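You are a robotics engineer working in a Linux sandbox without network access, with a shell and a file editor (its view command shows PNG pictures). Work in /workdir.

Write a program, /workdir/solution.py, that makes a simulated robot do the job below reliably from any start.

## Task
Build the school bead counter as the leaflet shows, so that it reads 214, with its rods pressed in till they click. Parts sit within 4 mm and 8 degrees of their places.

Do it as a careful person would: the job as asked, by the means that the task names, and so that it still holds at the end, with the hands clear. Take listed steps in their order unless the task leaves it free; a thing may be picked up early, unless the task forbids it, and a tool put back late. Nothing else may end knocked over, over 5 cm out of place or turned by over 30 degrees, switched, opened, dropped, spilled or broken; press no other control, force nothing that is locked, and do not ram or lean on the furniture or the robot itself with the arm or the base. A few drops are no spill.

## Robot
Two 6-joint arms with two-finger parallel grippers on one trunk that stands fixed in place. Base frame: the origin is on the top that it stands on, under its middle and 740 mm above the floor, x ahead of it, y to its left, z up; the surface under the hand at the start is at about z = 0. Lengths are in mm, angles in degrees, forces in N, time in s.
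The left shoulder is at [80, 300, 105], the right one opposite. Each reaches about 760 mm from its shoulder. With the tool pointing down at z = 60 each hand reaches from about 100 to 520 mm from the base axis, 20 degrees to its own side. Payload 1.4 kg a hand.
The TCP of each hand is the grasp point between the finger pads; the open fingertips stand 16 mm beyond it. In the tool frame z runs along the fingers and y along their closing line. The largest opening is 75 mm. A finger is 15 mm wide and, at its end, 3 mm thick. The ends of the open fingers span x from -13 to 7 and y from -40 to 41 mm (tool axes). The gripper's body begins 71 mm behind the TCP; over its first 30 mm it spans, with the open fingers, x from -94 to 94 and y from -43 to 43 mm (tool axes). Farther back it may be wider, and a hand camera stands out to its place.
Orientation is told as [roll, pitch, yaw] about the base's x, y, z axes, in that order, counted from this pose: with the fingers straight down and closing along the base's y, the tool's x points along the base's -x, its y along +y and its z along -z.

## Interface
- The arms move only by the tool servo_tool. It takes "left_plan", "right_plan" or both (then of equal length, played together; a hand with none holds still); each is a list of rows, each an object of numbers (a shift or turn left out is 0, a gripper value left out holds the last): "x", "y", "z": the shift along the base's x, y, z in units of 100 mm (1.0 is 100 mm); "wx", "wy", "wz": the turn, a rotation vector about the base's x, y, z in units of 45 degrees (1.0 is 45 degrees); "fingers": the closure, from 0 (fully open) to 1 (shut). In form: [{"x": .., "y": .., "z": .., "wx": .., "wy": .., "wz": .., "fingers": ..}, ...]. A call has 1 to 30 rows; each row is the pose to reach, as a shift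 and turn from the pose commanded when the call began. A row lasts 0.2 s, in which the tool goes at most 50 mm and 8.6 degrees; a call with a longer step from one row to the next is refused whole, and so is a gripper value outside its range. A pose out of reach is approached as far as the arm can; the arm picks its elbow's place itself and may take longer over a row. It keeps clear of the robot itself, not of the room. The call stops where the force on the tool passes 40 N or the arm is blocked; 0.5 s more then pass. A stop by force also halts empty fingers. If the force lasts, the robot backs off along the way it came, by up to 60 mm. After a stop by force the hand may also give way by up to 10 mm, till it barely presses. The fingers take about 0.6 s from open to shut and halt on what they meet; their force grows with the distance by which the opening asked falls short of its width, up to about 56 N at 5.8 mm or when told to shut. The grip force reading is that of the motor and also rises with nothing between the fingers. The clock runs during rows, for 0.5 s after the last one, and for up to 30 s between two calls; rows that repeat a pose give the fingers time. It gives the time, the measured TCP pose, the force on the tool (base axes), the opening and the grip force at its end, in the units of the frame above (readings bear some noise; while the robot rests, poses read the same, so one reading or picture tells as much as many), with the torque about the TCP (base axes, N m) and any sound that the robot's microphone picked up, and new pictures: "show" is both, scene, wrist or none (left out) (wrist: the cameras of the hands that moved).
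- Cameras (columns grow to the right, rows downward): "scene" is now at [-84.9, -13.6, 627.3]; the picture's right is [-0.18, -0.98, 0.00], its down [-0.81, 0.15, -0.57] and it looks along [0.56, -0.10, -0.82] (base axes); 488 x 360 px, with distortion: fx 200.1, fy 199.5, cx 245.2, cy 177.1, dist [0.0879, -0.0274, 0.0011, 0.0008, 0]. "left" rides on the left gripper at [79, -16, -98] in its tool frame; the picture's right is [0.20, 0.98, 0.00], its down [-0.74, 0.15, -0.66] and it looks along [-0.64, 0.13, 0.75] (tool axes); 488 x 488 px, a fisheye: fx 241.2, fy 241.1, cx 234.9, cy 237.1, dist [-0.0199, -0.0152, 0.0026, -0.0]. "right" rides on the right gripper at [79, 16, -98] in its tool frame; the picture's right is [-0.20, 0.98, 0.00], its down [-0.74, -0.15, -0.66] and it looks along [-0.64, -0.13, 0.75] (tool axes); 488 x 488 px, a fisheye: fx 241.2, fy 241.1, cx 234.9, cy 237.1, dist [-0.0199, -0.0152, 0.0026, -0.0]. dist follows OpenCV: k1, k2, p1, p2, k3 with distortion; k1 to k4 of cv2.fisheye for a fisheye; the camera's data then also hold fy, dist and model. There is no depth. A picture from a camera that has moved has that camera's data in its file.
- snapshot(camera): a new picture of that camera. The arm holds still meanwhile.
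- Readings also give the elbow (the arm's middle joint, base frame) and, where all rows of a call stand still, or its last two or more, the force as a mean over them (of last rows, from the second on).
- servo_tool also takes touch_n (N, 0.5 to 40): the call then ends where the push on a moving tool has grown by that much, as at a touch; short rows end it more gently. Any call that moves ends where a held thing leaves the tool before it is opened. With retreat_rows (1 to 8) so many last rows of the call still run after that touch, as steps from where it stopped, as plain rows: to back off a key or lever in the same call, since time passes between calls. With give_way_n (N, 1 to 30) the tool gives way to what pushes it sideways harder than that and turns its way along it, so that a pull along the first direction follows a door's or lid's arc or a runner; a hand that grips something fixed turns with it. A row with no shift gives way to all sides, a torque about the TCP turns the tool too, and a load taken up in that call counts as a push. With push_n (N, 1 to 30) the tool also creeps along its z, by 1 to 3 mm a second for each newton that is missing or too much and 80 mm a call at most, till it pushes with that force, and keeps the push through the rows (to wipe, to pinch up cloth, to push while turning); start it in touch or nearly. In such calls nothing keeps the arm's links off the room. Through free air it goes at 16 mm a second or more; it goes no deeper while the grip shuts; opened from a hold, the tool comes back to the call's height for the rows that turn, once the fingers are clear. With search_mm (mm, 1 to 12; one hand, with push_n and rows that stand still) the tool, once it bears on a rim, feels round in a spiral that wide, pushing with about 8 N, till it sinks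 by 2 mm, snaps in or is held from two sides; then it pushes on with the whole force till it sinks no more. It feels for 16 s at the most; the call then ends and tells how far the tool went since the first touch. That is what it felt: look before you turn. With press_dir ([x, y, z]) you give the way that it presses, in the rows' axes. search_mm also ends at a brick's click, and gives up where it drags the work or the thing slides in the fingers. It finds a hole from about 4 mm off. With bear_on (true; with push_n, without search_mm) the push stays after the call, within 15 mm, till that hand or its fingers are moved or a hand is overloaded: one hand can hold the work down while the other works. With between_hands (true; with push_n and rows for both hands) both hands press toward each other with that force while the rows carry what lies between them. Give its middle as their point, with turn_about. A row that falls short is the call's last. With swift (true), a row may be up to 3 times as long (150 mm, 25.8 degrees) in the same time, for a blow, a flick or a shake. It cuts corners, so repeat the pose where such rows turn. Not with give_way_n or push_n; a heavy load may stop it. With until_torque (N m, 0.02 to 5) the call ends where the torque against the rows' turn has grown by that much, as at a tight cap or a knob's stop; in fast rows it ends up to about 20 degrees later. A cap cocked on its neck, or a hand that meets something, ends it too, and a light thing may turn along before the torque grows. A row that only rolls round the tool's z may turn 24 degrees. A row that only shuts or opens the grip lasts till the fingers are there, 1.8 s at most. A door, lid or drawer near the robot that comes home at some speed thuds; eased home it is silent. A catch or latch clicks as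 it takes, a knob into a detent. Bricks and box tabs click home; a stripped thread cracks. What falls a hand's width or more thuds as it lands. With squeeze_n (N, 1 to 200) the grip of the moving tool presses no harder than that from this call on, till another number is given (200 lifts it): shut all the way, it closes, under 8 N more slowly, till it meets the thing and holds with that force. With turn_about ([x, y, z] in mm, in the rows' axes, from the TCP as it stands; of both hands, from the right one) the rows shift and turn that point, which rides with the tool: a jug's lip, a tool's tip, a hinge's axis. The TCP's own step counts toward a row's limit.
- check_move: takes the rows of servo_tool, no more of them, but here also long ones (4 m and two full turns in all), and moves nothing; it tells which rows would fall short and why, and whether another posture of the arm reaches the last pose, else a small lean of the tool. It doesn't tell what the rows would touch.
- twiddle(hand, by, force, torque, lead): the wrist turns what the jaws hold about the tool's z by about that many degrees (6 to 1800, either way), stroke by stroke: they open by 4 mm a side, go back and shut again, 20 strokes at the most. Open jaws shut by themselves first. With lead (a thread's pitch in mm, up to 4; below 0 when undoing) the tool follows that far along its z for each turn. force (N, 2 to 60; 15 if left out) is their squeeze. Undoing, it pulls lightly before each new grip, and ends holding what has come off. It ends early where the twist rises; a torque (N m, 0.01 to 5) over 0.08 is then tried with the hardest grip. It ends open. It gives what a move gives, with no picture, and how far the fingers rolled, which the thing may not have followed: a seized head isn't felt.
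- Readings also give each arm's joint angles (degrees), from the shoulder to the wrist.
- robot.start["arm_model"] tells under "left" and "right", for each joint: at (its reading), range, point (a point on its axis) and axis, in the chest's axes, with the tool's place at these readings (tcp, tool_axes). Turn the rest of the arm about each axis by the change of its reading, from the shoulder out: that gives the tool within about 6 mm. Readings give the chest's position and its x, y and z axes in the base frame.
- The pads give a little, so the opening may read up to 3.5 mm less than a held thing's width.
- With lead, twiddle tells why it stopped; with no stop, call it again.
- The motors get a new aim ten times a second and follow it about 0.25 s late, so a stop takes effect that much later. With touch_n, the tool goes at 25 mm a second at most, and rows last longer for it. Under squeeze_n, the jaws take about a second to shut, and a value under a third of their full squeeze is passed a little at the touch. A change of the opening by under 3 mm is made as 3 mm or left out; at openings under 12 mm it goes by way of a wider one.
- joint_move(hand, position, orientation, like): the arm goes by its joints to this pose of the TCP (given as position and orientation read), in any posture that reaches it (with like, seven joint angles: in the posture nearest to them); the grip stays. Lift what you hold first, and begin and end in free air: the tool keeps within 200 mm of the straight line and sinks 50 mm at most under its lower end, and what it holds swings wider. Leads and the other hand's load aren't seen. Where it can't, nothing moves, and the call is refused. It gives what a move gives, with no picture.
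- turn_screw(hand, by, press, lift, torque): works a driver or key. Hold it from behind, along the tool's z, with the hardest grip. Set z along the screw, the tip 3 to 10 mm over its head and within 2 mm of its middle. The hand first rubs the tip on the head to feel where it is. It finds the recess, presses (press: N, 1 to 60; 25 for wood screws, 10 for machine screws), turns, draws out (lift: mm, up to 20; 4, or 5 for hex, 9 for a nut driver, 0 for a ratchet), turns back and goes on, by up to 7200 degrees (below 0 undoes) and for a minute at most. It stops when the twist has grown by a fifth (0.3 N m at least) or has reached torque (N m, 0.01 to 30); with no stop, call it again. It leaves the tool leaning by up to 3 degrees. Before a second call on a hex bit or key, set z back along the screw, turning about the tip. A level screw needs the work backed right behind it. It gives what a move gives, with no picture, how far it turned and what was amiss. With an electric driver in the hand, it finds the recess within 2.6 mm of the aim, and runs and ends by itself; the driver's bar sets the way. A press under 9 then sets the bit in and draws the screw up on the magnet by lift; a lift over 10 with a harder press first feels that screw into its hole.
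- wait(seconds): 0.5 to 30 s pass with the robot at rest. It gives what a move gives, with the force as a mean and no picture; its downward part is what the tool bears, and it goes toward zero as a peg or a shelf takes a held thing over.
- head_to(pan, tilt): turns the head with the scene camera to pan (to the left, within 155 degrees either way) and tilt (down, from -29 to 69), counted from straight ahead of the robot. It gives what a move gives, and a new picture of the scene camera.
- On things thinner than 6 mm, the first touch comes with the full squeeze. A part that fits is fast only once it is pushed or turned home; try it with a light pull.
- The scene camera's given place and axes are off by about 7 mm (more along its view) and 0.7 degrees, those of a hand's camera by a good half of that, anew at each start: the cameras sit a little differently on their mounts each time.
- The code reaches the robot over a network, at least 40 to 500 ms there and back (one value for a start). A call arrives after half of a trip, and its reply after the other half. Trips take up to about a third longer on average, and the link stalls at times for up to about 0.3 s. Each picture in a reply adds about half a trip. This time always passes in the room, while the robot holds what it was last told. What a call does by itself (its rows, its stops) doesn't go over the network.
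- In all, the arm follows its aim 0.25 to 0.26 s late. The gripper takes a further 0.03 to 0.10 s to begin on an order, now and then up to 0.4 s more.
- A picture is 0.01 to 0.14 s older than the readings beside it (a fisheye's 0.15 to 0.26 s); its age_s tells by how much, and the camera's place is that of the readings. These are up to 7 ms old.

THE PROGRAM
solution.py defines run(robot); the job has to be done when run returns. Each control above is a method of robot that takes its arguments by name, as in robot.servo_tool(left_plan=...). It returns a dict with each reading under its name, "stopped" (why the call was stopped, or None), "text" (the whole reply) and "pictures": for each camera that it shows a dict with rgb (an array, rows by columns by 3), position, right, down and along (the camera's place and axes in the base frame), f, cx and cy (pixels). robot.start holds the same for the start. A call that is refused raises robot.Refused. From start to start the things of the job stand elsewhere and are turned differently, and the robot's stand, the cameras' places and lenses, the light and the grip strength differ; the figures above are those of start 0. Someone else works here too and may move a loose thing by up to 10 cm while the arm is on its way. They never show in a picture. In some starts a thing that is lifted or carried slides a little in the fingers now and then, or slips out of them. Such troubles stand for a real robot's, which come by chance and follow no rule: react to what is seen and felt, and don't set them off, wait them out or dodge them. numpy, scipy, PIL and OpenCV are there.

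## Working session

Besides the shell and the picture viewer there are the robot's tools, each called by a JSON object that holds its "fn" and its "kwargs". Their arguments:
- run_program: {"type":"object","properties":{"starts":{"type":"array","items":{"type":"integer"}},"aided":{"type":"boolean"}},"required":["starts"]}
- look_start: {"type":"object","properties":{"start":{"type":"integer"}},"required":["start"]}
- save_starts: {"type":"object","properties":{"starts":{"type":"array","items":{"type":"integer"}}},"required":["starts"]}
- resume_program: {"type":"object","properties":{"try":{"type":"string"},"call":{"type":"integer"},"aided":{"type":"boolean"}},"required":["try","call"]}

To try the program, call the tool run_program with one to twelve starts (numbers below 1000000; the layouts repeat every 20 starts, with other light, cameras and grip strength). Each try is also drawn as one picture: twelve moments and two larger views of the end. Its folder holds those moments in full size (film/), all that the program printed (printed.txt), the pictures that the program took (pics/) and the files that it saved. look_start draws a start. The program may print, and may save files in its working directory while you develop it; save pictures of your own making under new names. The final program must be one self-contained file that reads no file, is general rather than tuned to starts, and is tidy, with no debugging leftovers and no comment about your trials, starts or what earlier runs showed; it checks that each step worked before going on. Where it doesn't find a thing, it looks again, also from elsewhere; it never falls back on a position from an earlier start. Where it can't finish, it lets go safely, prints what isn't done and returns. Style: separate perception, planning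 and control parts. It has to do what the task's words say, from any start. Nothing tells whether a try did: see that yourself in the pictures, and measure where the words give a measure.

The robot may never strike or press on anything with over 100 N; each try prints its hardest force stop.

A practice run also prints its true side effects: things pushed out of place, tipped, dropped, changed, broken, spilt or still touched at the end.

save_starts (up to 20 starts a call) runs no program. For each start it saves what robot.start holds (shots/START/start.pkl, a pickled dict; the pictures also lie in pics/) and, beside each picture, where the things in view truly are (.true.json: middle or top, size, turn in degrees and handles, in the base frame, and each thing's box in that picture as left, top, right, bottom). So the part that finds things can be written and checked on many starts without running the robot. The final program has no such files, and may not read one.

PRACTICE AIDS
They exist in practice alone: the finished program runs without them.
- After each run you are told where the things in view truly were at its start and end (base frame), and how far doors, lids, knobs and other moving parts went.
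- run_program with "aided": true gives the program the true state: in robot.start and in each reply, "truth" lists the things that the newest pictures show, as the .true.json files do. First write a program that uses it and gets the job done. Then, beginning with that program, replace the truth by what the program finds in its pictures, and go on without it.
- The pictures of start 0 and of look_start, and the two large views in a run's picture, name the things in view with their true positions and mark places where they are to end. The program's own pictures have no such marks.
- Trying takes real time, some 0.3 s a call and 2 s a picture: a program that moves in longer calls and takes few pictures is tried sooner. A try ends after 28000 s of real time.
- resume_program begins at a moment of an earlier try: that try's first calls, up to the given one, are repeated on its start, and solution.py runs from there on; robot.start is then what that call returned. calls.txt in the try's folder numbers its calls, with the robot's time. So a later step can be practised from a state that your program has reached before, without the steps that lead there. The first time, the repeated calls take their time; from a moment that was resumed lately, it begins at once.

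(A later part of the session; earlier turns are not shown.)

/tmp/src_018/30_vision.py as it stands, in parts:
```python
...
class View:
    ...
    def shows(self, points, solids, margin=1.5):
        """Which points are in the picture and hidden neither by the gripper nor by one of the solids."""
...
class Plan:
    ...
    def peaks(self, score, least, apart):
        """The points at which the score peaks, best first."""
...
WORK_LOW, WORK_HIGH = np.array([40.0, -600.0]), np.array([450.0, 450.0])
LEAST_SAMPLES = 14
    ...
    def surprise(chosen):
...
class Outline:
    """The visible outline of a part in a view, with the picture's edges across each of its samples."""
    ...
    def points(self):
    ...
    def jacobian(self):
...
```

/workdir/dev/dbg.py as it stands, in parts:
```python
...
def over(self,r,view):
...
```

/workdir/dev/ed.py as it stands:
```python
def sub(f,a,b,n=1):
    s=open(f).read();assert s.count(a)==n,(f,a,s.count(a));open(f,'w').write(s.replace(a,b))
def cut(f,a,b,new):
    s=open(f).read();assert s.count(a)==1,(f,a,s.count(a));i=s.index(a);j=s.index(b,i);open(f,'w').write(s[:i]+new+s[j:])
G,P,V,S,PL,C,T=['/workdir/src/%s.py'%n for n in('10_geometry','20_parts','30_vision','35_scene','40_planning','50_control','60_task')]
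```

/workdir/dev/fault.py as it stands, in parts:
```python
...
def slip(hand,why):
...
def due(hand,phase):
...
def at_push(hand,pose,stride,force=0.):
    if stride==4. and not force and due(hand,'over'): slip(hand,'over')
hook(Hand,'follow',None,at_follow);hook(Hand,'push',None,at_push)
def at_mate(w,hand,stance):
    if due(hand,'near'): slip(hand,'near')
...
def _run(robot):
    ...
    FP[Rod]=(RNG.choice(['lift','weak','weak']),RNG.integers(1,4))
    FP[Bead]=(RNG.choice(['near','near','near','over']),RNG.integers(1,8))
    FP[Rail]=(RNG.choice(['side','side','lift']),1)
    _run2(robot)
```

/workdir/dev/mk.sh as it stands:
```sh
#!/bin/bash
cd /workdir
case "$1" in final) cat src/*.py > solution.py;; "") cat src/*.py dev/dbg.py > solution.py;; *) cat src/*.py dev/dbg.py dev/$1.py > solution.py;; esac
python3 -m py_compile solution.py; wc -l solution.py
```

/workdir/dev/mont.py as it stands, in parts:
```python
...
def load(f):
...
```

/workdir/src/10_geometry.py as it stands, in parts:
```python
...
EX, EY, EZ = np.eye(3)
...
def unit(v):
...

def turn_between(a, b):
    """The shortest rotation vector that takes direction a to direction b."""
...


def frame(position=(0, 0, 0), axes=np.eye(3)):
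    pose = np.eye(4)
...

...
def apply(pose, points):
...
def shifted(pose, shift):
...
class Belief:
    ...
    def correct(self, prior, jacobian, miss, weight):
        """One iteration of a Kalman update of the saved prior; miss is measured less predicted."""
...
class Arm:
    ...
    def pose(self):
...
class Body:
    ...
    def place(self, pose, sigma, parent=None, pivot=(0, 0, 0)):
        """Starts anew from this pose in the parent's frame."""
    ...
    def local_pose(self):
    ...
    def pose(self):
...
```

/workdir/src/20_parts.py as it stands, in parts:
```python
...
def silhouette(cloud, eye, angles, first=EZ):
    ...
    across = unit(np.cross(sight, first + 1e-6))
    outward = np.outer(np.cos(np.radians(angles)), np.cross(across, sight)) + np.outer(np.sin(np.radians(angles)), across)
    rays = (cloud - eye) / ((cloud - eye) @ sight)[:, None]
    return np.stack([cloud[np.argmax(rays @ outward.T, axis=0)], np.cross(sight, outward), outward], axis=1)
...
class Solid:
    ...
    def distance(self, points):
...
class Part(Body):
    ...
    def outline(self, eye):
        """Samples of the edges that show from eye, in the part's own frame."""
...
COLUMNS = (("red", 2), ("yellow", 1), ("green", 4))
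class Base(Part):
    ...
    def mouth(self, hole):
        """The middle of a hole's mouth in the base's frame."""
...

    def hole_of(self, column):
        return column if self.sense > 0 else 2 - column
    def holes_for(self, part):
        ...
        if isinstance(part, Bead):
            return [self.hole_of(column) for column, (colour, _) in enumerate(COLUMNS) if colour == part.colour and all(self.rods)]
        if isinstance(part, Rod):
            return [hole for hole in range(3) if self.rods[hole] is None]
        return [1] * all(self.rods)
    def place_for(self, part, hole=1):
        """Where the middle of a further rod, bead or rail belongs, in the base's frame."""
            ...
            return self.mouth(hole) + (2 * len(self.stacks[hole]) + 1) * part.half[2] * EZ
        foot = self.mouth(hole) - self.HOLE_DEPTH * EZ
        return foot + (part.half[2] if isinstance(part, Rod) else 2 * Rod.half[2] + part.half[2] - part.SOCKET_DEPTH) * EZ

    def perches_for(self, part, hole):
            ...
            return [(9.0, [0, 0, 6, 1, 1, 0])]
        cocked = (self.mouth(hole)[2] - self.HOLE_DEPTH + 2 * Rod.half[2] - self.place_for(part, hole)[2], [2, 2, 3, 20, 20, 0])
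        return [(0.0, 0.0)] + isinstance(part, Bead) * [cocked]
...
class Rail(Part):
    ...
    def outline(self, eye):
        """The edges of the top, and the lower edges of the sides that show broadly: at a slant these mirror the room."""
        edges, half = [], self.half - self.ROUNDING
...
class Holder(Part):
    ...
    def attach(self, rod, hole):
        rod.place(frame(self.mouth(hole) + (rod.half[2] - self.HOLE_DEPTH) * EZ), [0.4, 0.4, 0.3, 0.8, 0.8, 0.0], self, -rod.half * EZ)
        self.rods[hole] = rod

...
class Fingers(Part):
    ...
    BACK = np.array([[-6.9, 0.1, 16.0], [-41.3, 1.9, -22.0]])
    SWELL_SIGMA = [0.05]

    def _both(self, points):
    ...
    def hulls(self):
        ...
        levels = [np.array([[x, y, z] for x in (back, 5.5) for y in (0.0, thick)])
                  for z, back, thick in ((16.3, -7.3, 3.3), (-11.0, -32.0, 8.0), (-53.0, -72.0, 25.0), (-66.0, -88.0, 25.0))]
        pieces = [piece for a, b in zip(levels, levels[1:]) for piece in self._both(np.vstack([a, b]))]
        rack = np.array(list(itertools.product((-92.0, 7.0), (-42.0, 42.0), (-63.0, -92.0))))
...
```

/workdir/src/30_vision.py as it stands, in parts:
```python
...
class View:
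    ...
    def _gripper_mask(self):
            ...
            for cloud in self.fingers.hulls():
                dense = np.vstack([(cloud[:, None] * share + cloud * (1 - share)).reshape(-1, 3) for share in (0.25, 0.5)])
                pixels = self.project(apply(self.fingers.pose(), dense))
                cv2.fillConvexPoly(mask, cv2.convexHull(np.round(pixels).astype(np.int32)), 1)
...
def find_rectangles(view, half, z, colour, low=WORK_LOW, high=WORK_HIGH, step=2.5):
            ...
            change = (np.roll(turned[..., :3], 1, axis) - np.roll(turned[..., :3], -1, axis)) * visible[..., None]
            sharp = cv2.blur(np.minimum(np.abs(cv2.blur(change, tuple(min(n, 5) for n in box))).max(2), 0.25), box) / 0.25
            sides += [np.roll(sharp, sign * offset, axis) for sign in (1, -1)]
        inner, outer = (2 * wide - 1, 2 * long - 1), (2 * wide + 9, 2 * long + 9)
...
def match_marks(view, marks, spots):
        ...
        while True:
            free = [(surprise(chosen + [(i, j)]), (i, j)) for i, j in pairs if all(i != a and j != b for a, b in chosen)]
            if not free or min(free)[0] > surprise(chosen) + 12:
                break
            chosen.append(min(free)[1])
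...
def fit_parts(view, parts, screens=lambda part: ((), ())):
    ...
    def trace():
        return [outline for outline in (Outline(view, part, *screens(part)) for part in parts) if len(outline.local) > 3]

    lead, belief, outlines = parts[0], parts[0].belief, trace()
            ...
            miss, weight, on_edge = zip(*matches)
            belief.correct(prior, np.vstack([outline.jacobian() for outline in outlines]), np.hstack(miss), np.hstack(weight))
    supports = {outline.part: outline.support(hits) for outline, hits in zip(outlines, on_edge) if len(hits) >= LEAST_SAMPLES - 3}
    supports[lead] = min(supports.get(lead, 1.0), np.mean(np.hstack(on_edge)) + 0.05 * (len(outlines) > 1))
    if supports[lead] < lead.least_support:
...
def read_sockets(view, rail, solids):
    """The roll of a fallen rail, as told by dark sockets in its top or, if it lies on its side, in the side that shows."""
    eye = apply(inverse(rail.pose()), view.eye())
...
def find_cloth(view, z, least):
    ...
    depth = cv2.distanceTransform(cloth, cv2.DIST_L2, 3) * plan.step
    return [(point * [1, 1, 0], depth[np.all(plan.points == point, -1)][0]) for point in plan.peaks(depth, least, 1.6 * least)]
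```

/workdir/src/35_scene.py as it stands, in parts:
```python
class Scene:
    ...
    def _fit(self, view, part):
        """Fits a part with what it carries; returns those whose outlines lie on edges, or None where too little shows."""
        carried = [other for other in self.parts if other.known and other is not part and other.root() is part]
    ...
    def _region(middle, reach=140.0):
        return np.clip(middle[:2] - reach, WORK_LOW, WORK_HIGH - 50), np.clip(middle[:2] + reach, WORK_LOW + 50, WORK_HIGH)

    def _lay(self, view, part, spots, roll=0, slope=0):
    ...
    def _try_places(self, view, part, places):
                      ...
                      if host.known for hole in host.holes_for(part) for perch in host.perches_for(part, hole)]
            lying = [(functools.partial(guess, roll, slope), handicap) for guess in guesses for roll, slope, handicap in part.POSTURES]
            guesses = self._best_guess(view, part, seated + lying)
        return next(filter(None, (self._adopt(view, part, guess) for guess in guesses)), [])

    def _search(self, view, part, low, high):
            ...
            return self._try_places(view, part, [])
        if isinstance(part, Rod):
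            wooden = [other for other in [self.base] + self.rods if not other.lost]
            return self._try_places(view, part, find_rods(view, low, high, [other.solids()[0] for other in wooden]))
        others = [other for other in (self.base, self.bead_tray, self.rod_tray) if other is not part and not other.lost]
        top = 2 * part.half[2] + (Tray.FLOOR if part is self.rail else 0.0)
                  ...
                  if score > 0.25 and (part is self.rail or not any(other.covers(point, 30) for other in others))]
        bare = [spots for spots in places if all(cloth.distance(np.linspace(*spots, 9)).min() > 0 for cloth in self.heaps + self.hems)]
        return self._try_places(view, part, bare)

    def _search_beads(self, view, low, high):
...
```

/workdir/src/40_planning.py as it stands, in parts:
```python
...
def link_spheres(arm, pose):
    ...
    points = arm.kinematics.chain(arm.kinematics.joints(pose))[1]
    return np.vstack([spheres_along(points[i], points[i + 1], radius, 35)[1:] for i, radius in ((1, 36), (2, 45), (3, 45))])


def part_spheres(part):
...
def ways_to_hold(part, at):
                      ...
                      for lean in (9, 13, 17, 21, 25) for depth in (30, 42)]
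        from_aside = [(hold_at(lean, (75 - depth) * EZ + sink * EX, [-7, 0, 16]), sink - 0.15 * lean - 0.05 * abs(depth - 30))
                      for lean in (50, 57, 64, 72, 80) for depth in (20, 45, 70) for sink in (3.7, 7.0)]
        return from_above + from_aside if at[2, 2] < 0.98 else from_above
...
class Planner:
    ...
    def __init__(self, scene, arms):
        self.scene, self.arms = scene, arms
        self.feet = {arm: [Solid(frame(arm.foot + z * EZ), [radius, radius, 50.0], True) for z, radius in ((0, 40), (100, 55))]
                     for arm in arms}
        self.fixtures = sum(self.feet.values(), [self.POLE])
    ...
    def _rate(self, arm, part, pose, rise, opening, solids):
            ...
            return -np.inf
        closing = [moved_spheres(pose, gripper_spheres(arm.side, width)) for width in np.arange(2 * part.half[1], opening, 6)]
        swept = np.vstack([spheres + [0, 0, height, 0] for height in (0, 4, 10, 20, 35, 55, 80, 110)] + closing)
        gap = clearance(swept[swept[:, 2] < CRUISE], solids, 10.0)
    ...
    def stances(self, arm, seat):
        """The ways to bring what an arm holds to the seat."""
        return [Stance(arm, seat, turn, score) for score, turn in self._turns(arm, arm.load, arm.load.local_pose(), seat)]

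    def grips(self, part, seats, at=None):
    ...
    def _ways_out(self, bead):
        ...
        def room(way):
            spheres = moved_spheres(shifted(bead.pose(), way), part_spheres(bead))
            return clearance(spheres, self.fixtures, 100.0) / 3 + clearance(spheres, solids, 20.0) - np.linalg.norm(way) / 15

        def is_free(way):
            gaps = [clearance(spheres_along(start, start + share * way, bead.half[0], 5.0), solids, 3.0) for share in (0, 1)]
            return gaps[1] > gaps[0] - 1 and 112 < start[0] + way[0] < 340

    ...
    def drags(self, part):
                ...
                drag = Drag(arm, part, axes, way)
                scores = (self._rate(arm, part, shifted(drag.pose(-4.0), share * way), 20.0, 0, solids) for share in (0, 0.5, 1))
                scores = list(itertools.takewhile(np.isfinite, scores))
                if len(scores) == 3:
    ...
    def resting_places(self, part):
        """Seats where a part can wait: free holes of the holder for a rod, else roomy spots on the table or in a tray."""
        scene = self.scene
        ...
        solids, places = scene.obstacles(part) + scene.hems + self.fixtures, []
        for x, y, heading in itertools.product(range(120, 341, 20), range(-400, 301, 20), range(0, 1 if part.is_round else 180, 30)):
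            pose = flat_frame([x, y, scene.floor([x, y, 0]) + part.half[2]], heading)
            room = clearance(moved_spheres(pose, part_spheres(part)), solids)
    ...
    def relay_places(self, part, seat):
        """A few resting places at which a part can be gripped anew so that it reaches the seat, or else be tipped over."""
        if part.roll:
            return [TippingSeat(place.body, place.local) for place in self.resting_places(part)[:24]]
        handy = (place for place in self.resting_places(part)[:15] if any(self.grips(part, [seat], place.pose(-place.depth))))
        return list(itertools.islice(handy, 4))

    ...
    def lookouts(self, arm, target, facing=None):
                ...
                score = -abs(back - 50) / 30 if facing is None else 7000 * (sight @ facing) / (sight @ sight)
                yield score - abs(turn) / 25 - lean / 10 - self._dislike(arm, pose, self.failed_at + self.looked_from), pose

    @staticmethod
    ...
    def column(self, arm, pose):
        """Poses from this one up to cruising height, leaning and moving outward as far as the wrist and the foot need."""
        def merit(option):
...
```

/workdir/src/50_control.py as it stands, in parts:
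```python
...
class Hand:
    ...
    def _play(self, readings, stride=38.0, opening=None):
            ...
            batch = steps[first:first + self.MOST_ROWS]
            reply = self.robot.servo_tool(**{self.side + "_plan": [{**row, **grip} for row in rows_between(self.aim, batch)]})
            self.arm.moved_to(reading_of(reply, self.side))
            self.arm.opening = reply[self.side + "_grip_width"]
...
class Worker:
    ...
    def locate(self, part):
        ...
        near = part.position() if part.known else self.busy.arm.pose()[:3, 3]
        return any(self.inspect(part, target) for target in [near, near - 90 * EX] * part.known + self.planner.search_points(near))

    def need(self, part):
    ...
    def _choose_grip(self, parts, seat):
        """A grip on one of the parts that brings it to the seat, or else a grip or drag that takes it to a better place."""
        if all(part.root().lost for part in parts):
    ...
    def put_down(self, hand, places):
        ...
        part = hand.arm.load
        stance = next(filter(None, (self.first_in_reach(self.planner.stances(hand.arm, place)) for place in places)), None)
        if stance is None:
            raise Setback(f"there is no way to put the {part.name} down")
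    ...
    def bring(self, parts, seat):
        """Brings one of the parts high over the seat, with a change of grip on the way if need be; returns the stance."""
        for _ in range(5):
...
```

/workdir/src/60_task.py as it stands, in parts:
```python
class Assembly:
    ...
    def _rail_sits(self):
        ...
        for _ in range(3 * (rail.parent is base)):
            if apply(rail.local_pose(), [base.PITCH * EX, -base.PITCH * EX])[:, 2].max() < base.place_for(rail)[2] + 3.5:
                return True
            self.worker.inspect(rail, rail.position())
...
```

```bash
cd /workdir; rm -rf /tmp/src_pre; cp -r src /tmp/src_pre; python3 - <<'E'
import sys;sys.path.insert(0,'dev')
from ed import *
cut(G,"def turn_between(a, b):","def frame(","")
sub(P,"""    outward = np.outer(np.cos(np.radians(angles)), np.cross(across, sight)) + np.outer(np.sin(np.radians(angles)), across)
""","""    angles = np.radians(angles)
    outward = np.outer(np.cos(angles), np.cross(across, sight)) + np.outer(np.sin(angles), across)
""")
sub(P,"""            return [self.hole_of(column) for column, (colour, _) in enumerate(COLUMNS) if colour == part.colour and all(self.rods)]
""","""            return [self.hole_of(column) for column, (colour, _) in enumerate(COLUMNS)
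                    if colour == part.colour and all(self.rods)]
""")
sub(P,"""        foot = self.mouth(hole) - self.HOLE_DEPTH * EZ
        return foot + (part.half[2] if isinstance(part, Rod) else 2 * Rod.half[2] + part.half[2] - part.SOCKET_DEPTH) * EZ
""","""        if isinstance(part, Rod):
            return self.rod_top(hole) - part.half[2] * EZ
        return self.rod_top(hole) + (part.half[2] - part.SOCKET_DEPTH) * EZ
""")
sub(P,'''    def hole_of(self, column):''','''    def rod_top(self, hole):
        return self.mouth(hole) + (2 * Rod.half[2] - self.HOLE_DEPTH) * EZ

    def hole_of(self, column):''')
sub(P,"cocked = (self.mouth(hole)[2] - self.HOLE_DEPTH + 2 * Rod.half[2] - self.place_for(part, hole)[2], [2, 2, 3, 20, 20, 0])",
 "cocked = (self.rod_top(hole)[2] - self.place_for(part, hole)[2], [2, 2, 3, 20, 20, 0])")
sub(P,'"""The edges of the top, and the lower edges of the sides that show broadly: at a slant these mirror the room."""',
 '"""The top\'s edges, and the lower edges of the sides that show broadly: at a slant these mirror the room."""')
sub(P,"""        rod.place(frame(self.mouth(hole) + (rod.half[2] - self.HOLE_DEPTH) * EZ), [0.4, 0.4, 0.3, 0.8, 0.8, 0.0], self, -rod.half * EZ)
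""","""        pose = frame(self.mouth(hole) + (rod.half[2] - self.HOLE_DEPTH) * EZ)
        rod.place(pose, [0.4, 0.4, 0.3, 0.8, 0.8, 0.0], self, -rod.half * EZ)
""")
sub(P,"""                  for z, back, thick in ((16.3, -7.3, 3.3), (-11.0, -32.0, 8.0), (-53.0, -72.0, 25.0), (-66.0, -88.0, 25.0))]
""","""                  for z, back, thick in self.SECTIONS]
""")
sub(P,"""    SWELL_SIGMA = [0.05]
""","""    SECTIONS = ((16.3, -7.3, 3.3), (-11.0, -32.0, 8.0), (-53.0, -72.0, 25.0), (-66.0, -88.0, 25.0))
    SWELL_SIGMA = [0.05]
""")
sub(V,"""                dense = np.vstack([(cloud[:, None] * share + cloud * (1 - share)).reshape(-1, 3) for share in (0.25, 0.5)])
""","""                dense = np.reshape([cloud[:, None] * share + cloud * (1 - share) for share in (0.25, 0.5)], (-1, 3))
""")
sub(V,"""            sharp = cv2.blur(np.minimum(np.abs(cv2.blur(change, tuple(min(n, 5) for n in box))).max(2), 0.25), box) / 0.25
""","""            change = np.abs(cv2.blur(change, tuple(min(n, 5) for n in box))).max(2)
            sharp = cv2.blur(np.minimum(change, 0.25), box) / 0.25
""")
sub(V,"""            free = [(surprise(chosen + [(i, j)]), (i, j)) for i, j in pairs if all(i != a and j != b for a, b in chosen)]
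""","""            free = [(surprise(chosen + [(i, j)]), (i, j)) for i, j in pairs
                    if all(i != a and j != b for a, b in chosen)]
""")
sub(V,"""        return [outline for outline in (Outline(view, part, *screens(part)) for part in parts) if len(outline.local) > 3]
""","""        traced = (Outline(view, part, *screens(part)) for part in parts)
        return [outline for outline in traced if len(outline.local) > 3]
""")
sub(V,"""            belief.correct(prior, np.vstack([outline.jacobian() for outline in outlines]), np.hstack(miss), np.hstack(weight))
    supports = {outline.part: outline.support(hits) for outline, hits in zip(outlines, on_edge) if len(hits) >= LEAST_SAMPLES - 3}
""","""            jacobian = np.vstack([outline.jacobian() for outline in outlines])
            belief.correct(prior, jacobian, np.hstack(miss), np.hstack(weight))
    supports = {outline.part: outline.support(hits) for outline, hits in zip(outlines, on_edge)
                if len(hits) >= LEAST_SAMPLES - 3}
""")
sub(V,'"""The roll of a fallen rail, as told by dark sockets in its top or, if it lies on its side, in the side that shows."""',
 '"""The roll of a fallen rail, as told by dark sockets in its top or, if it lies sideways, in the near side."""')
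sub(V,"""    return [(point * [1, 1, 0], depth[np.all(plan.points == point, -1)][0]) for point in plan.peaks(depth, least, 1.6 * least)]""",
"""    return [(point * [1, 1, 0], depth[np.all(plan.points == point, -1)][0])
            for point in plan.peaks(depth, least, 1.6 * least)]""")
sub(S,'"""Fits a part with what it carries; returns those whose outlines lie on edges, or None where too little shows."""',
 '"""Fits a part with what it carries; returns those whose outlines lie on edges, or None if little shows."""')
sub(S,"""        return np.clip(middle[:2] - reach, WORK_LOW, WORK_HIGH - 50), np.clip(middle[:2] + reach, WORK_LOW + 50, WORK_HIGH)
""","""        return (np.clip(middle[:2] - reach, WORK_LOW, WORK_HIGH - 50),
                np.clip(middle[:2] + reach, WORK_LOW + 50, WORK_HIGH))
""")
sub(S,"""            lying = [(functools.partial(guess, roll, slope), handicap) for guess in guesses for roll, slope, handicap in part.POSTURES]
""","""            lying = [(functools.partial(guess, roll, slope), handicap)
                     for guess in guesses for roll, slope, handicap in part.POSTURES]
""")
sub(S,"""        bare = [spots for spots in places if all(cloth.distance(np.linspace(*spots, 9)).min() > 0 for cloth in self.heaps + self.hems)]
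""","""        bare = [spots for spots in places
                if all(cloth.distance(np.linspace(*spots, 9)).min() > 0 for cloth in self.heaps + self.hems)]
""")
sub(PL,"""    return np.vstack([spheres_along(points[i], points[i + 1], radius, 35)[1:] for i, radius in ((1, 36), (2, 45), (3, 45))])
""","""    return np.vstack([spheres_along(points[i], points[i + 1], radius, 35)[1:]
                      for i, radius in ((1, 36), (2, 45), (3, 45))])
""")
sub(PL,"""[-7, 0, 16]), sink - 0.15""","""[-7, 0, 16]),
                       sink - 0.15""")
sub(PL,"""[radius, radius, 50.0], True) for z, radius in ((0, 40), (100, 55))]
                     for arm in arms}""","""[radius, radius, 50.0], True)
                           for z, radius in ((0, 40), (100, 55))] for arm in arms}""")
sub(PL,"""gripper_spheres(arm.side, width)) for width in np.arange""","""gripper_spheres(arm.side, width))
                   for width in np.arange""")
sub(PL,"""        return [Stance(arm, seat, turn, score) for score, turn in self._turns(arm, arm.load, arm.load.local_pose(), seat)]
""","""        turns = self._turns(arm, arm.load, arm.load.local_pose(), seat)
        return [Stance(arm, seat, turn, score) for score, turn in turns]
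""")
sub(PL,"""            return clearance(spheres, self.fixtures, 100.0) / 3 + clearance(spheres, solids, 20.0) - np.linalg.norm(way) / 15
""","""            gaps = clearance(spheres, self.fixtures, 100.0) / 3 + clearance(spheres, solids, 20.0)
            return gaps - np.linalg.norm(way) / 15
""")
sub(PL,"""bead.half[0], 5.0), solids, 3.0) for share in (0, 1)]""","""bead.half[0], 5.0), solids, 3.0)
                    for share in (0, 1)]""")
sub(PL,"""20.0, 0, solids) for share in (0, 0.5, 1))""","""20.0, 0, solids)
                          for share in (0, 0.5, 1))""")
sub(PL,'"""Seats where a part can wait: free holes of the holder for a rod, else roomy spots on the table or in a tray."""',
 '"""Seats where a part can wait: the holder\'s free holes for a rod, else roomy spots on a tray or the table."""')
sub(PL,"""        for x, y, heading in itertools.product(range(120, 341, 20), range(-400, 301, 20), range(0, 1 if part.is_round else 180, 30)):
""","""        headings = [0] if part.is_round else range(0, 180, 30)
        for x, y, heading in itertools.product(range(120, 341, 20), range(-400, 301, 20), headings):
""")
sub(PL,'"""A few resting places at which a part can be gripped anew so that it reaches the seat, or else be tipped over."""',
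 '"""A few resting places where a part can be gripped anew so that it reaches the seat, or be tipped over."""')
sub(PL,"""[:15] if any(self.grips(""","""[:15]
                 if any(self.grips(""")
sub(PL,"""                yield score - abs(turn) / 25 - lean / 10 - self._dislike(arm, pose, self.failed_at + self.looked_from), pose
""","""                dislike = self._dislike(arm, pose, self.failed_at + self.looked_from)
                yield score - abs(turn) / 25 - lean / 10 - dislike, pose
""")
sub(PL,'"""Poses from this one up to cruising height, leaning and moving outward as far as the wrist and the foot need."""',
 '"""Poses from this one up to cruising height, leaning and moving outward as far as wrist and foot need."""')
sub(C,"""            reply = self.robot.servo_tool(**{self.side + "_plan": [{**row, **grip} for row in rows_between(self.aim, batch)]})
""","""            rows = [{**row, **grip} for row in rows_between(self.aim, batch)]
            reply = self.robot.servo_tool(**{self.side + "_plan": rows})
""")
sub(C,"""        return any(self.inspect(part, target) for target in [near, near - 90 * EX] * part.known + self.planner.search_points(near))
""","""        last_places = [near, near - 90 * EX] if part.known else []
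        return any(self.inspect(part, target) for target in last_places + self.planner.search_points(near))
""")
sub(C,'"""A grip on one of the parts that brings it to the seat, or else a grip or drag that takes it to a better place."""',
 '"""A grip that brings one of the parts to the seat, or else a grip or drag that takes it to a better place."""')
sub(C,"""        stance = next(filter(None, (self.first_in_reach(self.planner.stances(hand.arm, place)) for place in places)), None)
""","""        stances = (self.first_in_reach(self.planner.stances(hand.arm, place)) for place in places)
        stance = next(filter(None, stances), None)
""")
sub(C,'"""Brings one of the parts high over the seat, with a change of grip on the way if need be; returns the stance."""',
 '"""Brings one of the parts high over the seat, changing the grip on the way if need be; returns the stance."""')
sub(T,"""            if apply(rail.local_pose(), [base.PITCH * EX, -base.PITCH * EX])[:, 2].max() < base.place_for(rail)[2] + 3.5:
""","""            ends = apply(rail.local_pose(), [base.PITCH * EX, -base.PITCH * EX])
            if ends[:, 2].max() < base.place_for(rail)[2] + 3.5:
""")
E
for f in src/*.py; do awk -v f=$(basename $f .py) 'length>120 {print f":"FNR": "$0}' $f; done
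cd dev; cat L.py | head -20; cd ..; dev/mk.sh; cd dev; python3 rp.py 018_start63 0 60 > /tmp/new.txt; cd ..; mv src /tmp/src_new; cp -r /tmp/src_pre src; dev/mk.sh; cd dev;  python3 rp.py 018_start63 0 60 > /tmp/old.txt; cd ..; rm -r src; mv /tmp/src_new src; dev/mk.sh; diff /tmp/old.txt /tmp/new.txt && echo identical; wc -l /tmp/new.txt
```

```text
import glob,json,sys,pickle,time,os
for _f in sorted(glob.glob('/workdir/src/*.py')): exec(compile(open(_f).read(),_f,'exec'))
from mont import mont
np.set_printoptions(precision=2,suppress=True,linewidth=200)
def loadlog(n): return pickle.load(open(glob.glob(f'/workdir/runs/{n:03d}_*/log.pkl')[0],'rb'))
def start(i): return pickle.load(open(f'/workdir/shots/{i}/start.pkl','rb'))
def truth(i): return json.load(open(f'/workdir/shots/{i}/pics/000_scene.true.json'))['things']
def rpose(rep,h):
    r,p,y=rep[h+'_orientation'];return frame(rep[h+'_position'],rotation(EZ*y)@rotation(EY*p)@rotation(EX*r)@TOOL_DOWN)
def overlay(view,parts,solids=lambda p:((),()),sc=1,gain=110):
    im=np.clip(view.image[...,::-1]*gain*[.75,1,1.16],0,255).astype(np.uint8)
    im=cv2.resize(im,None,fx=sc,fy=sc,interpolation=cv2.INTER_CUBIC)
    for p in parts:
        o=Outline(view,p,*solids(p))
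        if len(o.local)==0: continue
        pl,me=o.edges(3.);good=((np.abs(pl)<1)&(me>.25)).any(1)
        for u,g in zip(o.start,good):
            x,y=np.round((u+.5)*sc-.5).astype(int)
            if 0<=x<im.shape[1] and 0<=y<im.shape[0]: im[y:y+1+(sc>1),x:x+1+(sc>1)]=(255,255,0) if g else (255,0,255)
    return im
2725 solution.py
2700 solution.py
2725 solution.py
identical
24 /tmp/new.txt
```

```bash
cd /workdir; python3 - <<'E'
s=open('dev/fault.py').read()
s=s.replace("    if stride==4. and not force and due(hand,'over'): slip(hand,'over')",
"""    if stride==4. and not force and due(hand,'over'): slip(hand,'over')
    if stride==4. and not force and due(hand,'perch'):
        p=hand.arm.pose();hand.settle(shifted(p,5.*unit(p[:3,0]*[1,1,0])+12*EZ),.6);slip(hand,'perch')""")
s=s.replace("RNG.choice(['near','near','near','over'])","RNG.choice(['perch','perch','perch','perch'])")
s=s.replace("RNG.choice(['side','side','lift'])","RNG.choice(['lift','lift','lift'])")
open('dev/fault.py','w').write(s)
E
dev/mk.sh fault
```

```text
2770 solution.py
```

{"fn": "run_program", "kwargs": {"starts": [70,72,75,77], "aided": true}}

```text
start 70: the program ran to its end; ended at 886 s after 402 calls; force stops 0; side effects: none; picture: runs/021_start70/film.png
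truly, at the start (base frame, mm): bead counter base middle [246.0, -182.0, 15.0], turned -4.0 degrees; red bead middle [131.0, 47.0, 7.0], turned 27.0 degrees; red bead middle [185.0, 2.0, 11.0], turned -90.0 degrees; yellow bead middle [250.0, 180.0, 7.0], turned 30.0 degrees; green bead middle [185.0, 185.0, 7.0], turned 10.0 degrees; green bead middle [241.0, 74.0, 11.0], turned -90.0 degrees; green bead middle [241.0, 26.0, 11.0], turned -90.0 degrees; green bead middle [241.0, -22.0, 11.0], turned -90.0 degrees; blue top rail middle [187.0, -422.0, 13.0], turned -91.0 degrees; wooden counter rod middle [261.0, -369.0, 81.0], turned -91.0 degrees; wooden counter rod middle [259.0, -424.0, 81.0], turned -91.0 degrees; wooden counter rod middle [258.0, -479.0, 81.0], turned -91.0 degrees; teal t-shirt middle [277.0, 320.0, 36.0], its own corners (two of the hem, then the upper outer ends) [[277.0, 239.0, 2.0], [266.0, 313.0, 1.0], [371.0, 368.0, 1.0], [194.0, 265.0, 1.0]], the middle of its top edge [291.0, 403.0, 5.0], 19% lying open; bead counter leaflet middle [518.0, -196.0, 133.0], turned -76.0 degrees; sealed plug carton middle [578.0, 425.0, 45.0], turned -84.0 degrees; white rod tray middle [219.0, -423.0, 15.0], turned -91.0 degrees
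truly, at the end (base frame, mm): bead counter base middle [246.0, -182.0, 15.0], turned -4.0 degrees; red bead middle [186.0, -178.0, 50.0], turned -75.0 degrees; red bead middle [186.0, -178.0, 37.0], turned -64.0 degrees; yellow bead middle [247.0, -182.0, 37.0], turned -35.0 degrees; green bead middle [305.0, -186.0, 63.0], turned -26.0 degrees; green bead middle [305.0, -186.0, 50.0], turned -109.0 degrees; green bead middle [306.0, -186.0, 37.0], turned -125.0 degrees; green bead middle [84.0, -297.0, 7.0], turned 105.0 degrees; blue top rail middle [188.0, -422.0, 13.0], turned -92.0 degrees; wooden counter rod middle [186.0, -178.0, 85.0], turned -34.0 degrees; wooden counter rod middle [246.0, -182.0, 85.0], turned -33.0 degrees; wooden counter rod middle [305.0, -186.0, 85.0], turned -19.0 degrees; white rod tray middle [220.0, -423.0, 15.0], turned -92.0 degrees; teal t-shirt middle [277.0, 320.0, 36.0], its own corners (two of the hem, then the upper outer ends) [[277.0, 239.0, 2.0], [266.0, 313.0, 1.0], [371.0, 368.0, 1.0], [194.0, 265.0, 1.0]], the middle of its top edge [291.0, 403.0, 5.0], 19% lying open; blue shorts middle [282.0, -709.0, 32.0], its own corners (two of the hem, then the upper outer ends) [[246.0, -748.0, 1.0], [362.0, -722.0, 1.0], [316.0, -674.0, 4.0], [284.0, -651.0, 1.0]], the middle of its top edge [311.0, -605.0, 20.0], 23% lying open; sealed plug carton middle [578.0, 425.0, 45.0], turned -84.0 degrees
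[34] FAULT weak
[37] pressing in a rod: the rod hasn't clicked
[217] FAULT green bead perch [ 303.3 -190.3  181. ]
[219] threading a green bead: fault
[258] threading a green bead: the green bead isn't to be found
[347] threading a green bead: there is no way to grip the green bead
[355] threading a green bead: there is no way to grip the green bead
[363] threading a green bead: there is no way to grip the green bead
[369] threading a green bead: there is no way to grip the green bead
[375] threading a green bead: there is no way to grip the green bead
[383] threading a green bead: there is no way to grip the green bead
[391] threading a green bead: there is no way to grip the green bead
[399] threading a green bead: there is no way to grip the green bead
[399] Not done: threading a green bead, and the steps after it.
calls 403 pics 104 cpu 261

start 72: the program ran to its end; ended at 300 s after 255 calls; force stops 0; side effects: none; picture: runs/021_start72/film.png
truly, at the start (base frame, mm): bead counter base middle [190.0, -168.0, 15.0], turned 22.0 degrees; red bead middle [235.0, 148.0, 11.0], turned -90.0 degrees; red bead middle [235.0, 52.0, 11.0], turned -90.0 degrees; yellow bead middle [303.0, 138.0, 11.0], turned 159.0 degrees; green bead middle [301.0, 234.0, 7.0], turned -57.0 degrees; green bead middle [178.0, 122.0, 7.0], turned -177.0 degrees; green bead middle [291.0, 76.0, 11.0], turned -90.0 degrees; green bead middle [291.0, 28.0, 11.0], turned -90.0 degrees; blue top rail middle [264.0, -370.0, 13.0], turned -88.0 degrees; wooden counter rod middle [317.0, -326.0, 81.0], turned -97.0 degrees; wooden counter rod middle [310.0, -380.0, 81.0], turned -97.0 degrees; wooden counter rod middle [303.0, -435.0, 81.0], turned -97.0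 degrees; teal t-shirt middle [327.0, 369.0, 37.0], its own corners (two of the hem, then the upper outer ends) [[327.0, 289.0, 2.0], [316.0, 363.0, 1.0], [421.0, 418.0, 1.0], [244.0, 315.0, 1.0]], the middle of its top edge [341.0, 453.0, 5.0], 19% lying open; white rod tray middle [271.0, -375.0, 15.0], turned -97.0 degrees; bead counter leaflet middle [578.0, -145.0, 133.0], turned -101.0 degrees; white bead tray middle [263.0, 100.0, 7.0], turned -90.0 degrees
truly, at the end (base frame, mm): bead counter base middle [190.0, -168.0, 15.0], turned 22.0 degrees; red bead middle [235.0, 148.0, 11.0], turned -90.0 degrees; red bead middle [235.0, 52.0, 11.0], turned -90.0 degrees; yellow bead middle [303.0, 138.0, 11.0], turned 159.0 degrees; green bead middle [301.0, 234.0, 7.0], turned -57.0 degrees; green bead middle [178.0, 122.0, 7.0], turned -177.0 degrees; green bead middle [291.0, 76.0, 11.0], turned -90.0 degrees; green bead middle [291.0, 28.0, 11.0], turned -90.0 degrees; blue top rail middle [264.0, -370.0, 13.0], turned -88.0 degrees; wooden counter rod middle [246.0, -146.0, 85.0], turned -53.0 degrees; wooden counter rod middle [190.0, -168.0, 85.0], turned -23.0 degrees; wooden counter rod middle [125.0, -513.0, 5.0], turned -132.0 degrees; teal t-shirt middle [327.0, 369.0, 37.0], its own corners (two of the hem, then the upper outer ends) [[327.0, 289.0, 2.0], [316.0, 363.0, 1.0], [421.0, 418.0, 1.0], [244.0, 315.0, 1.0]], the middle of its top edge [341.0, 453.0, 5.0], 19% lying open; white rod tray middle [271.0, -375.0, 15.0], turned -97.0 degrees; blue shorts middle [332.0, -659.0, 32.0], its own corners (two of the hem, then the upper outer ends) [[296.0, -698.0, 1.0], [412.0, -672.0, 1.0], [366.0, -624.0, 4.0], [334.0, -601.0, 1.0]], the middle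 of its top edge [361.0, -555.0, 20.0], 23% lying open; sealed plug carton middle [628.0, 475.0, 45.0], turned -84.0 degrees
[84] FAULT rod lift [ 299.3 -423.1  130.5]
[86] pressing in a rod: fault
[112] pressing in a rod: there is no way to grip the rod
[130] pressing in a rod: there is no way to grip the rod
[174] pressing in a rod: the right hand doesn't get to its place
[187] pressing in a rod: there is no way to grip the rod
[211] pressing in a rod: there is no way to grip the rod
[229] pressing in a rod: there is no way to grip the rod
[253] pressing in a rod: there is no way to grip the rod
[253] Not done: pressing in a rod, and the steps after it.
calls 256 pics 41 cpu 98

start 75: the program ran to its end; ended at 634 s after 455 calls; force stops 0; side effects: none; picture: runs/021_start75/film.png
truly, at the start (base frame, mm): bead counter base middle [240.0, -86.0, 15.0], turned 173.0 degrees; red bead middle [187.0, 226.0, 7.0], turned 143.0 degrees; red bead middle [235.0, 52.0, 11.0], turned -90.0 degrees; yellow bead middle [168.0, 98.0, 7.0], turned 140.0 degrees; green bead middle [259.0, 239.0, 7.0], turned 99.0 degrees; green bead middle [291.0, 124.0, 11.0], turned -90.0 degrees; green bead middle [291.0, 76.0, 11.0], turned -90.0 degrees; green bead middle [291.0, 28.0, 11.0], turned -90.0 degrees; blue top rail middle [237.0, -399.0, 13.0], turned -85.0 degrees; wooden counter rod middle [304.0, -338.0, 81.0], turned -85.0 degrees; wooden counter rod middle [309.0, -393.0, 81.0], turned -85.0 degrees; wooden counter rod middle [314.0, -448.0, 81.0], turned -85.0 degrees; teal t-shirt middle [327.0, 369.0, 37.0], its own corners (two of the hem, then the upper outer ends) [[327.0, 289.0, 2.0], [316.0, 363.0, 1.0], [421.0, 418.0, 1.0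], [244.0, 315.0, 1.0]], the middle of its top edge [341.0, 453.0, 5.0], 19% lying open; bead counter leaflet middle [560.0, -242.0, 133.0], turned -90.0 degrees; white rod tray middle [269.0, -396.0, 15.0], turned -85.0 degrees; white bead tray middle [263.0, 100.0, 7.0], turned -90.0 degrees
truly, at the end (base frame, mm): bead counter base middle [240.0, -86.0, 15.0], turned 173.0 degrees; red bead middle [300.0, -93.0, 50.0], turned 90.0 degrees; red bead middle [300.0, -92.0, 37.0], turned -83.0 degrees; yellow bead middle [241.0, -86.0, 37.0], turned 89.0 degrees; green bead middle [181.0, -78.0, 76.0], turned -122.0 degrees; green bead middle [181.0, -79.0, 63.0], turned -51.0 degrees; green bead middle [181.0, -78.0, 50.0], turned -81.0 degrees; green bead middle [181.0, -78.0, 37.0], turned -67.0 degrees; blue top rail middle [240.0, -85.0, 159.0], turned -6.0 degrees; wooden counter rod middle [181.0, -79.0, 85.0], turned -22.0 degrees; wooden counter rod middle [240.0, -85.0, 85.0], turned -6.0 degrees; wooden counter rod middle [300.0, -92.0, 85.0], turned -21.0 degrees; white rod tray middle [269.0, -396.0, 15.0], turned -85.0 degrees; teal t-shirt middle [327.0, 369.0, 37.0], its own corners (two of the hem, then the upper outer ends) [[327.0, 289.0, 2.0], [316.0, 363.0, 1.0], [421.0, 418.0, 1.0], [244.0, 315.0, 1.0]], the middle of its top edge [341.0, 453.0, 5.0], 19% lying open; blue shorts middle [332.0, -659.0, 32.0], its own corners (two of the hem, then the upper outer ends) [[296.0, -698.0, 1.0], [412.0, -672.0, 1.0], [366.0, -624.0, 4.0], [334.0, -601.0, 1.0]], the middle of its top edge [361.0, -555.0, 20.0], 23% lying open; bead counter leaflet middle [560.0, -242.0, 133.0], turned -90.0 degrees
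[60] FAULT weak
[63] pressing in a rod: the rod hasn't clicked
[86] pressing in a rod: the rod hasn't clicked
[320] FAULT green bead perch [184.8 -87.6 181.3]
[322] threading a green bead: fault
[341] threading a green bead: the right arm is held up
[416] FAULT rail lift [ 237.8 -403.6  189.9]
[418] setting the rail on: fault
[452] The bead counter is built and reads 214.
calls 456 pics 96 cpu 94

start 77: the program ran to its end; ended at 859 s after 417 calls; force stops 0; side effects: none; picture: runs/021_start77/film.png
truly, at the start (base frame, mm): bead counter base middle [244.0, -149.0, 15.0], turned 29.0 degrees; red bead middle [235.0, 148.0, 11.0], turned -90.0 degrees; red bead middle [235.0, 52.0, 11.0], turned -90.0 degrees; yellow bead middle [235.0, 100.0, 11.0], turned -90.0 degrees; green bead middle [166.0, 131.0, 7.0], turned -166.0 degrees; green bead middle [307.0, 236.0, 7.0], turned 88.0 degrees; green bead middle [291.0, 76.0, 11.0], turned -90.0 degrees; green bead middle [291.0, 28.0, 11.0], turned -90.0 degrees; blue top rail middle [238.0, -373.0, 13.0], turned -94.0 degrees; wooden counter rod middle [313.0, -323.0, 81.0], turned -94.0 degrees; wooden counter rod middle [310.0, -378.0, 81.0], turned -94.0 degrees; wooden counter rod middle [306.0, -433.0, 81.0], turned -94.0 degrees; teal t-shirt middle [327.0, 369.0, 37.0], its own corners (two of the hem, then the upper outer ends) [[327.0, 289.0, 2.0], [316.0, 363.0, 1.0], [421.0, 418.0, 1.0], [244.0, 315.0, 1.0]], the middle of its top edge [341.0, 453.0, 5.0], 19% lying open; white rod tray middle [270.0, -375.0, 15.0], turned -94.0 degrees; bead counter leaflet middle [614.0, -143.0, 133.0], turned -91.0 degrees; white bead tray middle [263.0, 100.0, 7.0], turned -90.0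 degrees
truly, at the end (base frame, mm): bead counter base middle [244.0, -149.0, 15.0], turned 29.0 degrees; red bead middle [192.0, -179.0, 50.0], turned -90.0 degrees; red bead middle [192.0, -179.0, 37.0], turned -90.0 degrees; yellow bead middle [225.0, -130.0, 47.0], turned -34.0 degrees; green bead middle [166.0, 131.0, 7.0], turned -166.0 degrees; green bead middle [307.0, 236.0, 7.0], turned 88.0 degrees; green bead middle [292.0, 75.0, 11.0], turned -90.0 degrees; green bead middle [292.0, 27.0, 11.0], turned -90.0 degrees; blue top rail middle [238.0, -373.0, 13.0], turned -94.0 degrees; wooden counter rod middle [296.0, -120.0, 85.0], turned -46.0 degrees; wooden counter rod middle [244.0, -149.0, 85.0], turned -46.0 degrees; wooden counter rod middle [191.0, -179.0, 85.0], turned -16.0 degrees; teal t-shirt middle [327.0, 369.0, 37.0], its own corners (two of the hem, then the upper outer ends) [[327.0, 289.0, 2.0], [316.0, 363.0, 1.0], [421.0, 418.0, 1.0], [244.0, 315.0, 1.0]], the middle of its top edge [341.0, 453.0, 5.0], 19% lying open; white rod tray middle [270.0, -375.0, 15.0], turned -94.0 degrees; blue shorts middle [332.0, -659.0, 32.0], its own corners (two of the hem, then the upper outer ends) [[296.0, -698.0, 1.0], [412.0, -672.0, 1.0], [366.0, -624.0, 4.0], [334.0, -601.0, 1.0]], the middle of its top edge [361.0, -555.0, 20.0], 23% lying open; sealed plug carton middle [628.0, 475.0, 45.0], turned -84.0 degrees
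[39] FAULT weak
[42] pressing in a rod: the rod hasn't clicked
[206] FAULT yellow bead perch [ 239.9 -158.4  181.9]
[208] threading a yellow bead: fault
[224] threading a yellow bead: the yellow bead isn't where it was
[266] threading a yellow bead: the yellow bead isn't to be found
[302] threading a yellow bead: the yellow bead isn't to be found
[331] threading a yellow bead: the yellow bead isn't where it was
[369] threading a yellow bead: the yellow bead isn't to be found
[403] threading a yellow bead: the yellow bead lies otherwise than planned
[413] threading a yellow bead: the yellow bead isn't where it was
[413] Not done: threading a yellow bead, and the steps after it.
calls 418 pics 121 cpu 142
```

```bash
cd /workdir; awk -F'[][ ]' '$2>=319 && $2<=385' runs/021_start75/trace.txt | sed -E 's/(G!?[0-9]+ ){5,}/G.. /g' | cut -c1-250; awk -F'[][ ]' '$2>=58 && $2<=110' runs/021_start75/trace.txt | grep -v overview | cut -c1-200
```

```text
[320 450s] PRINT FAULT green bead perch [184.8 -87.6 181.3]
[321 451s] HEARD thud STOP None
[322 452s] PRINT threading a green bead: fault
[326 455s] overview [('B', [245.0, -90.0]), ('bt', [271.0, 95.0]), ('rt', [271.0, -400.0]), ('RL', [239.0, -403.0])]
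[327 458s] lookout r [ 139. -210.  216.] L34 d0 m7 at [ 136.9 -210.8    6.5]
[328 458s] look B99/r83/r96/r90/R99/R99/Y99/G90/G99 rt97/H99 RL79 G.. | G [ 136.9 -207.3    6.5] e[ 4.9 -2.3 -0.5] tilt 0 roll 0 lost False true ([132.0, -205.0, 7.0], 180, [0.0, 13.0])
[336 467s] chosen Grip r [ 139. -210.   19.] L15 d71 m23 75.3 [10.0] rejected 5
[336 467s] PICK green bead r [ 139. -210.   19.] L15 d71 m23 o 50
[340 476s] look B89/r75/r76/R95/R99/Y90 bt99 G98 | G [ 136.3 -207.4    6.5] e[ 4.3 -2.4 -0.5] tilt 0 roll 0 lost False true ([132.0, -205.0, 7.0], 180, [0.0, 13.0])
[341 478s] TEXT ["right hand out of reach, approached as far as the arm can: row 1 (row 1: the arm would meet the robot's body; short by 8.0 mm and 0.0 degrees)"]
[341 478s] PRINT threading a green bead: the right arm is held up
[361 490s] chosen Grip r [ 134. -207.   19.] L5 d-51 m25 71.3 [10.0] rejected 14
[361 490s] PICK green bead r [ 134. -207.   19.] L5 d-51 m25 o 50
[364 499s] look B99/r78/r96/r95/Y99/G96/G99 bt90 rt64/H99 RL!30 RL!30 G90 | G [ 136.4 -207.5    6.5] e[ 4.4 -2.5 -0.5] tilt 0 roll 0 lost False true ([132.0, -205.0, 7.0], 180, [0.0, 13.0])
[366 501s] look B95/r68/r99/r99/Y90/G91/G99 bt99 rt!50/H90 rt!44/H95 rt!0/H45 RL83 G90 | G [ 136.2 -207.5    6.5] e[ 4.2 -2.5 -0.5] tilt 0 roll 0 lost False true ([132.0, -205.0, 7.0], 180, [0.0, 13.0])
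[368 505s] grasped 32.9 [-1.   0.  12.5] [ -5.1   0.  -57.1]
[368 505s] chosen NoneType None None None rejected 0
[368 505s] PUT DOWN [array([260.,  40.,  10.]), array([260., 100.,  10.]), array([ 240., -180.,    6.]), array([160.,  20.,   6.])]
[369 505s] chosen Stance r [259.  38.  23.] L5 d0 m29 26.5 None rejected 0
[373 516s] look G*82 G*88 B88/R!38/Y88 bt94 | G [261.1  40.2  56.6] e[ 7.1 -3.8 -0.4] held [-0.4  0.1  0.2  0.  -1.7 -0. ]
[376 520s] push 0 rest [0.3 1.2 2.2] F [-0.1 -0.1 -0.5] w 32.9
[380 525s] look B96/r89/r65/R99/R99/Y99 bt99 G99 | G [260.6  40.7  10.5] e[ 6.6 -4.3 -0.5]
[381 525s] chosen Grip r [257.  38.  23.] L20 d-15 m51 83.9 [10.0] rejected 0
[381 525s] PICK green bead r [257.  38.  23.] L20 d-15 m51 o 50
[384 531s] look B88/r80/R92/R61/Y73 bt94 G99 | G [260.8  40.7  10.5] e[ 6.8 -4.3 -0.5]
[58 90s] look r*96/t99/t85 B96/r81 bt99 R92 R99 Y77 G79 G99 G94 G99 | B [245.5 -90.3  15. ] e[ 5.5 -4.3  0. ] | r [245.5 -90.7 110.1] e[ 5.5 -4.7 -0.9] held [-0.6  0.1 -0.2  0.1  0.1 -0. ]
[60 94s] push 0 rest [-0.3  0.   5.3] F [ 1.2 -0.3  3.7] w 8.5
[60 94s] entered [-0.1 -0.9 -7.7]
[60 94s] PRINT FAULT weak
[63 97s] PRINT pressing in a rod: the rod hasn't clicked
[68 103s] lookout r [ 200. -104.  216.] L20 d-36 m6 at [245.5 -90.3  35. ]
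[69 103s] look B91/r92 bt99 rt!48/H94/r51 rt!45/H94/r52 RL99 r!21 r!18 r!11 r95 r!6 r!1 r!8 r!8 r95 R93 R99 Y75 G99 G99 G99 | r [246.2 -90.5  93.6] e[ 6.2 -4.5 -6.4] seat [-0.4  0.4 -0.4 -0.3 -0.3  0.
[70 103s] chosen Grip r [245. -92. 138.] L13 d-26 m20 71.6 [10.0] rejected 0
[70 103s] PICK rod r [245. -92. 138.] L13 d-26 m20 o 34
[72 108s] look B95/r93/r84 bt99 rt73/H99/r!33 RL99 R84 R99 Y60 G95 G99 G99 G99 | B [245.9 -89.6  15. ] e[ 5.9 -3.6  0. ]
[74 110s] look B98/r94/r85 bt99 rt80/H99 RL99 R85 R98 Y69 G98 G99 G99 G99 | B [245.8 -89.6  15. ] e[ 5.8 -3.6  0. ]
[77 114s] grasped 8.9 [ 8.8 -0.  43. ] [-12.9   0.  -55.8]
[78 116s] push 17.0 rest [ 0.5 -0.  -4.3] F [ 0.  -0.9 12.3] w 8.5
[80 120s] push 25.0 rest [ 0.5 -0.3 -5. ] F [ 1.4  0.8 19.3] w 8.5
[82 124s] push 33.0 rest [-0.  -1.6 -9.3] F [ 1.9  0.7 22. ] w 8.5
[86 130s] PRINT pressing in a rod: the rod hasn't clicked
[91 137s] lookout r [ 236. -137.  216.] L20 d36 m6 at [245.8 -89.6  35. ]
[92 137s] look B96/r92 bt99 r!7 r78 r!38 r!47 r63 r57 r!0 r!0 r!0 r!0 r78 R99 Y89 G99 G64 G99 | r [245.3 -91.   93.2] e[ 5.3 -6.   2.2] seat [ 0.2  1.2 -0.8 -0.9  0.1  0. ]
[93 137s] chosen Grip r [245. -94. 138.] L14 d34 m20 70.5 [10.0] rejected 0
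[93 137s] PICK rod r [245. -94. 138.] L14 d34 m20 o 34
[95 140s] look B93/r81/r80 bt99 R99 Y75 G98 G97 G99 | B [245.7 -89.7  15. ] e[ 5.7 -3.7  0. ]
[97 142s] look B95/r84/r84 bt98 R92 Y88 G99 G99 G99 | B [245.6 -89.6  15. ] e[ 5.6 -3.6  0. ]
[99 145s] grasped 8.5 [ 7.6 -0.  44.1] [-12.7   0.  -55.9]
[100 147s] HEARD snap STOP None
[100 147s] push 17.0 rest [-0.7 -0.2 -1.1] F [-0.2  0.4 14.7] w 8.5
[104 151s] look B92/r76/r81 bt98 R99 Y77 G94 G94 G99 | B [245.7 -89.9  15. ] e[ 5.7 -3.9  0. ]
[104 151s] == pressing in a rod
[105 151s] chosen Grip r [ 313. -450.  125.] L13 d5 m25 75.5 [10.0] rejected 0
[105 151s] PICK rod r [ 313. -450.  125.] L13 d5 m25 o 34
[108 158s] look rt99/H99/r88 RL97 | rt [ 270.8 -400.     6.5] e[ 1.8 -4.  -8.5]
[110 160s] look rt98/H94/r88 RL99 | rt [ 271.1 -400.1    6.5] e[ 2.1 -4.1 -8.5]
```

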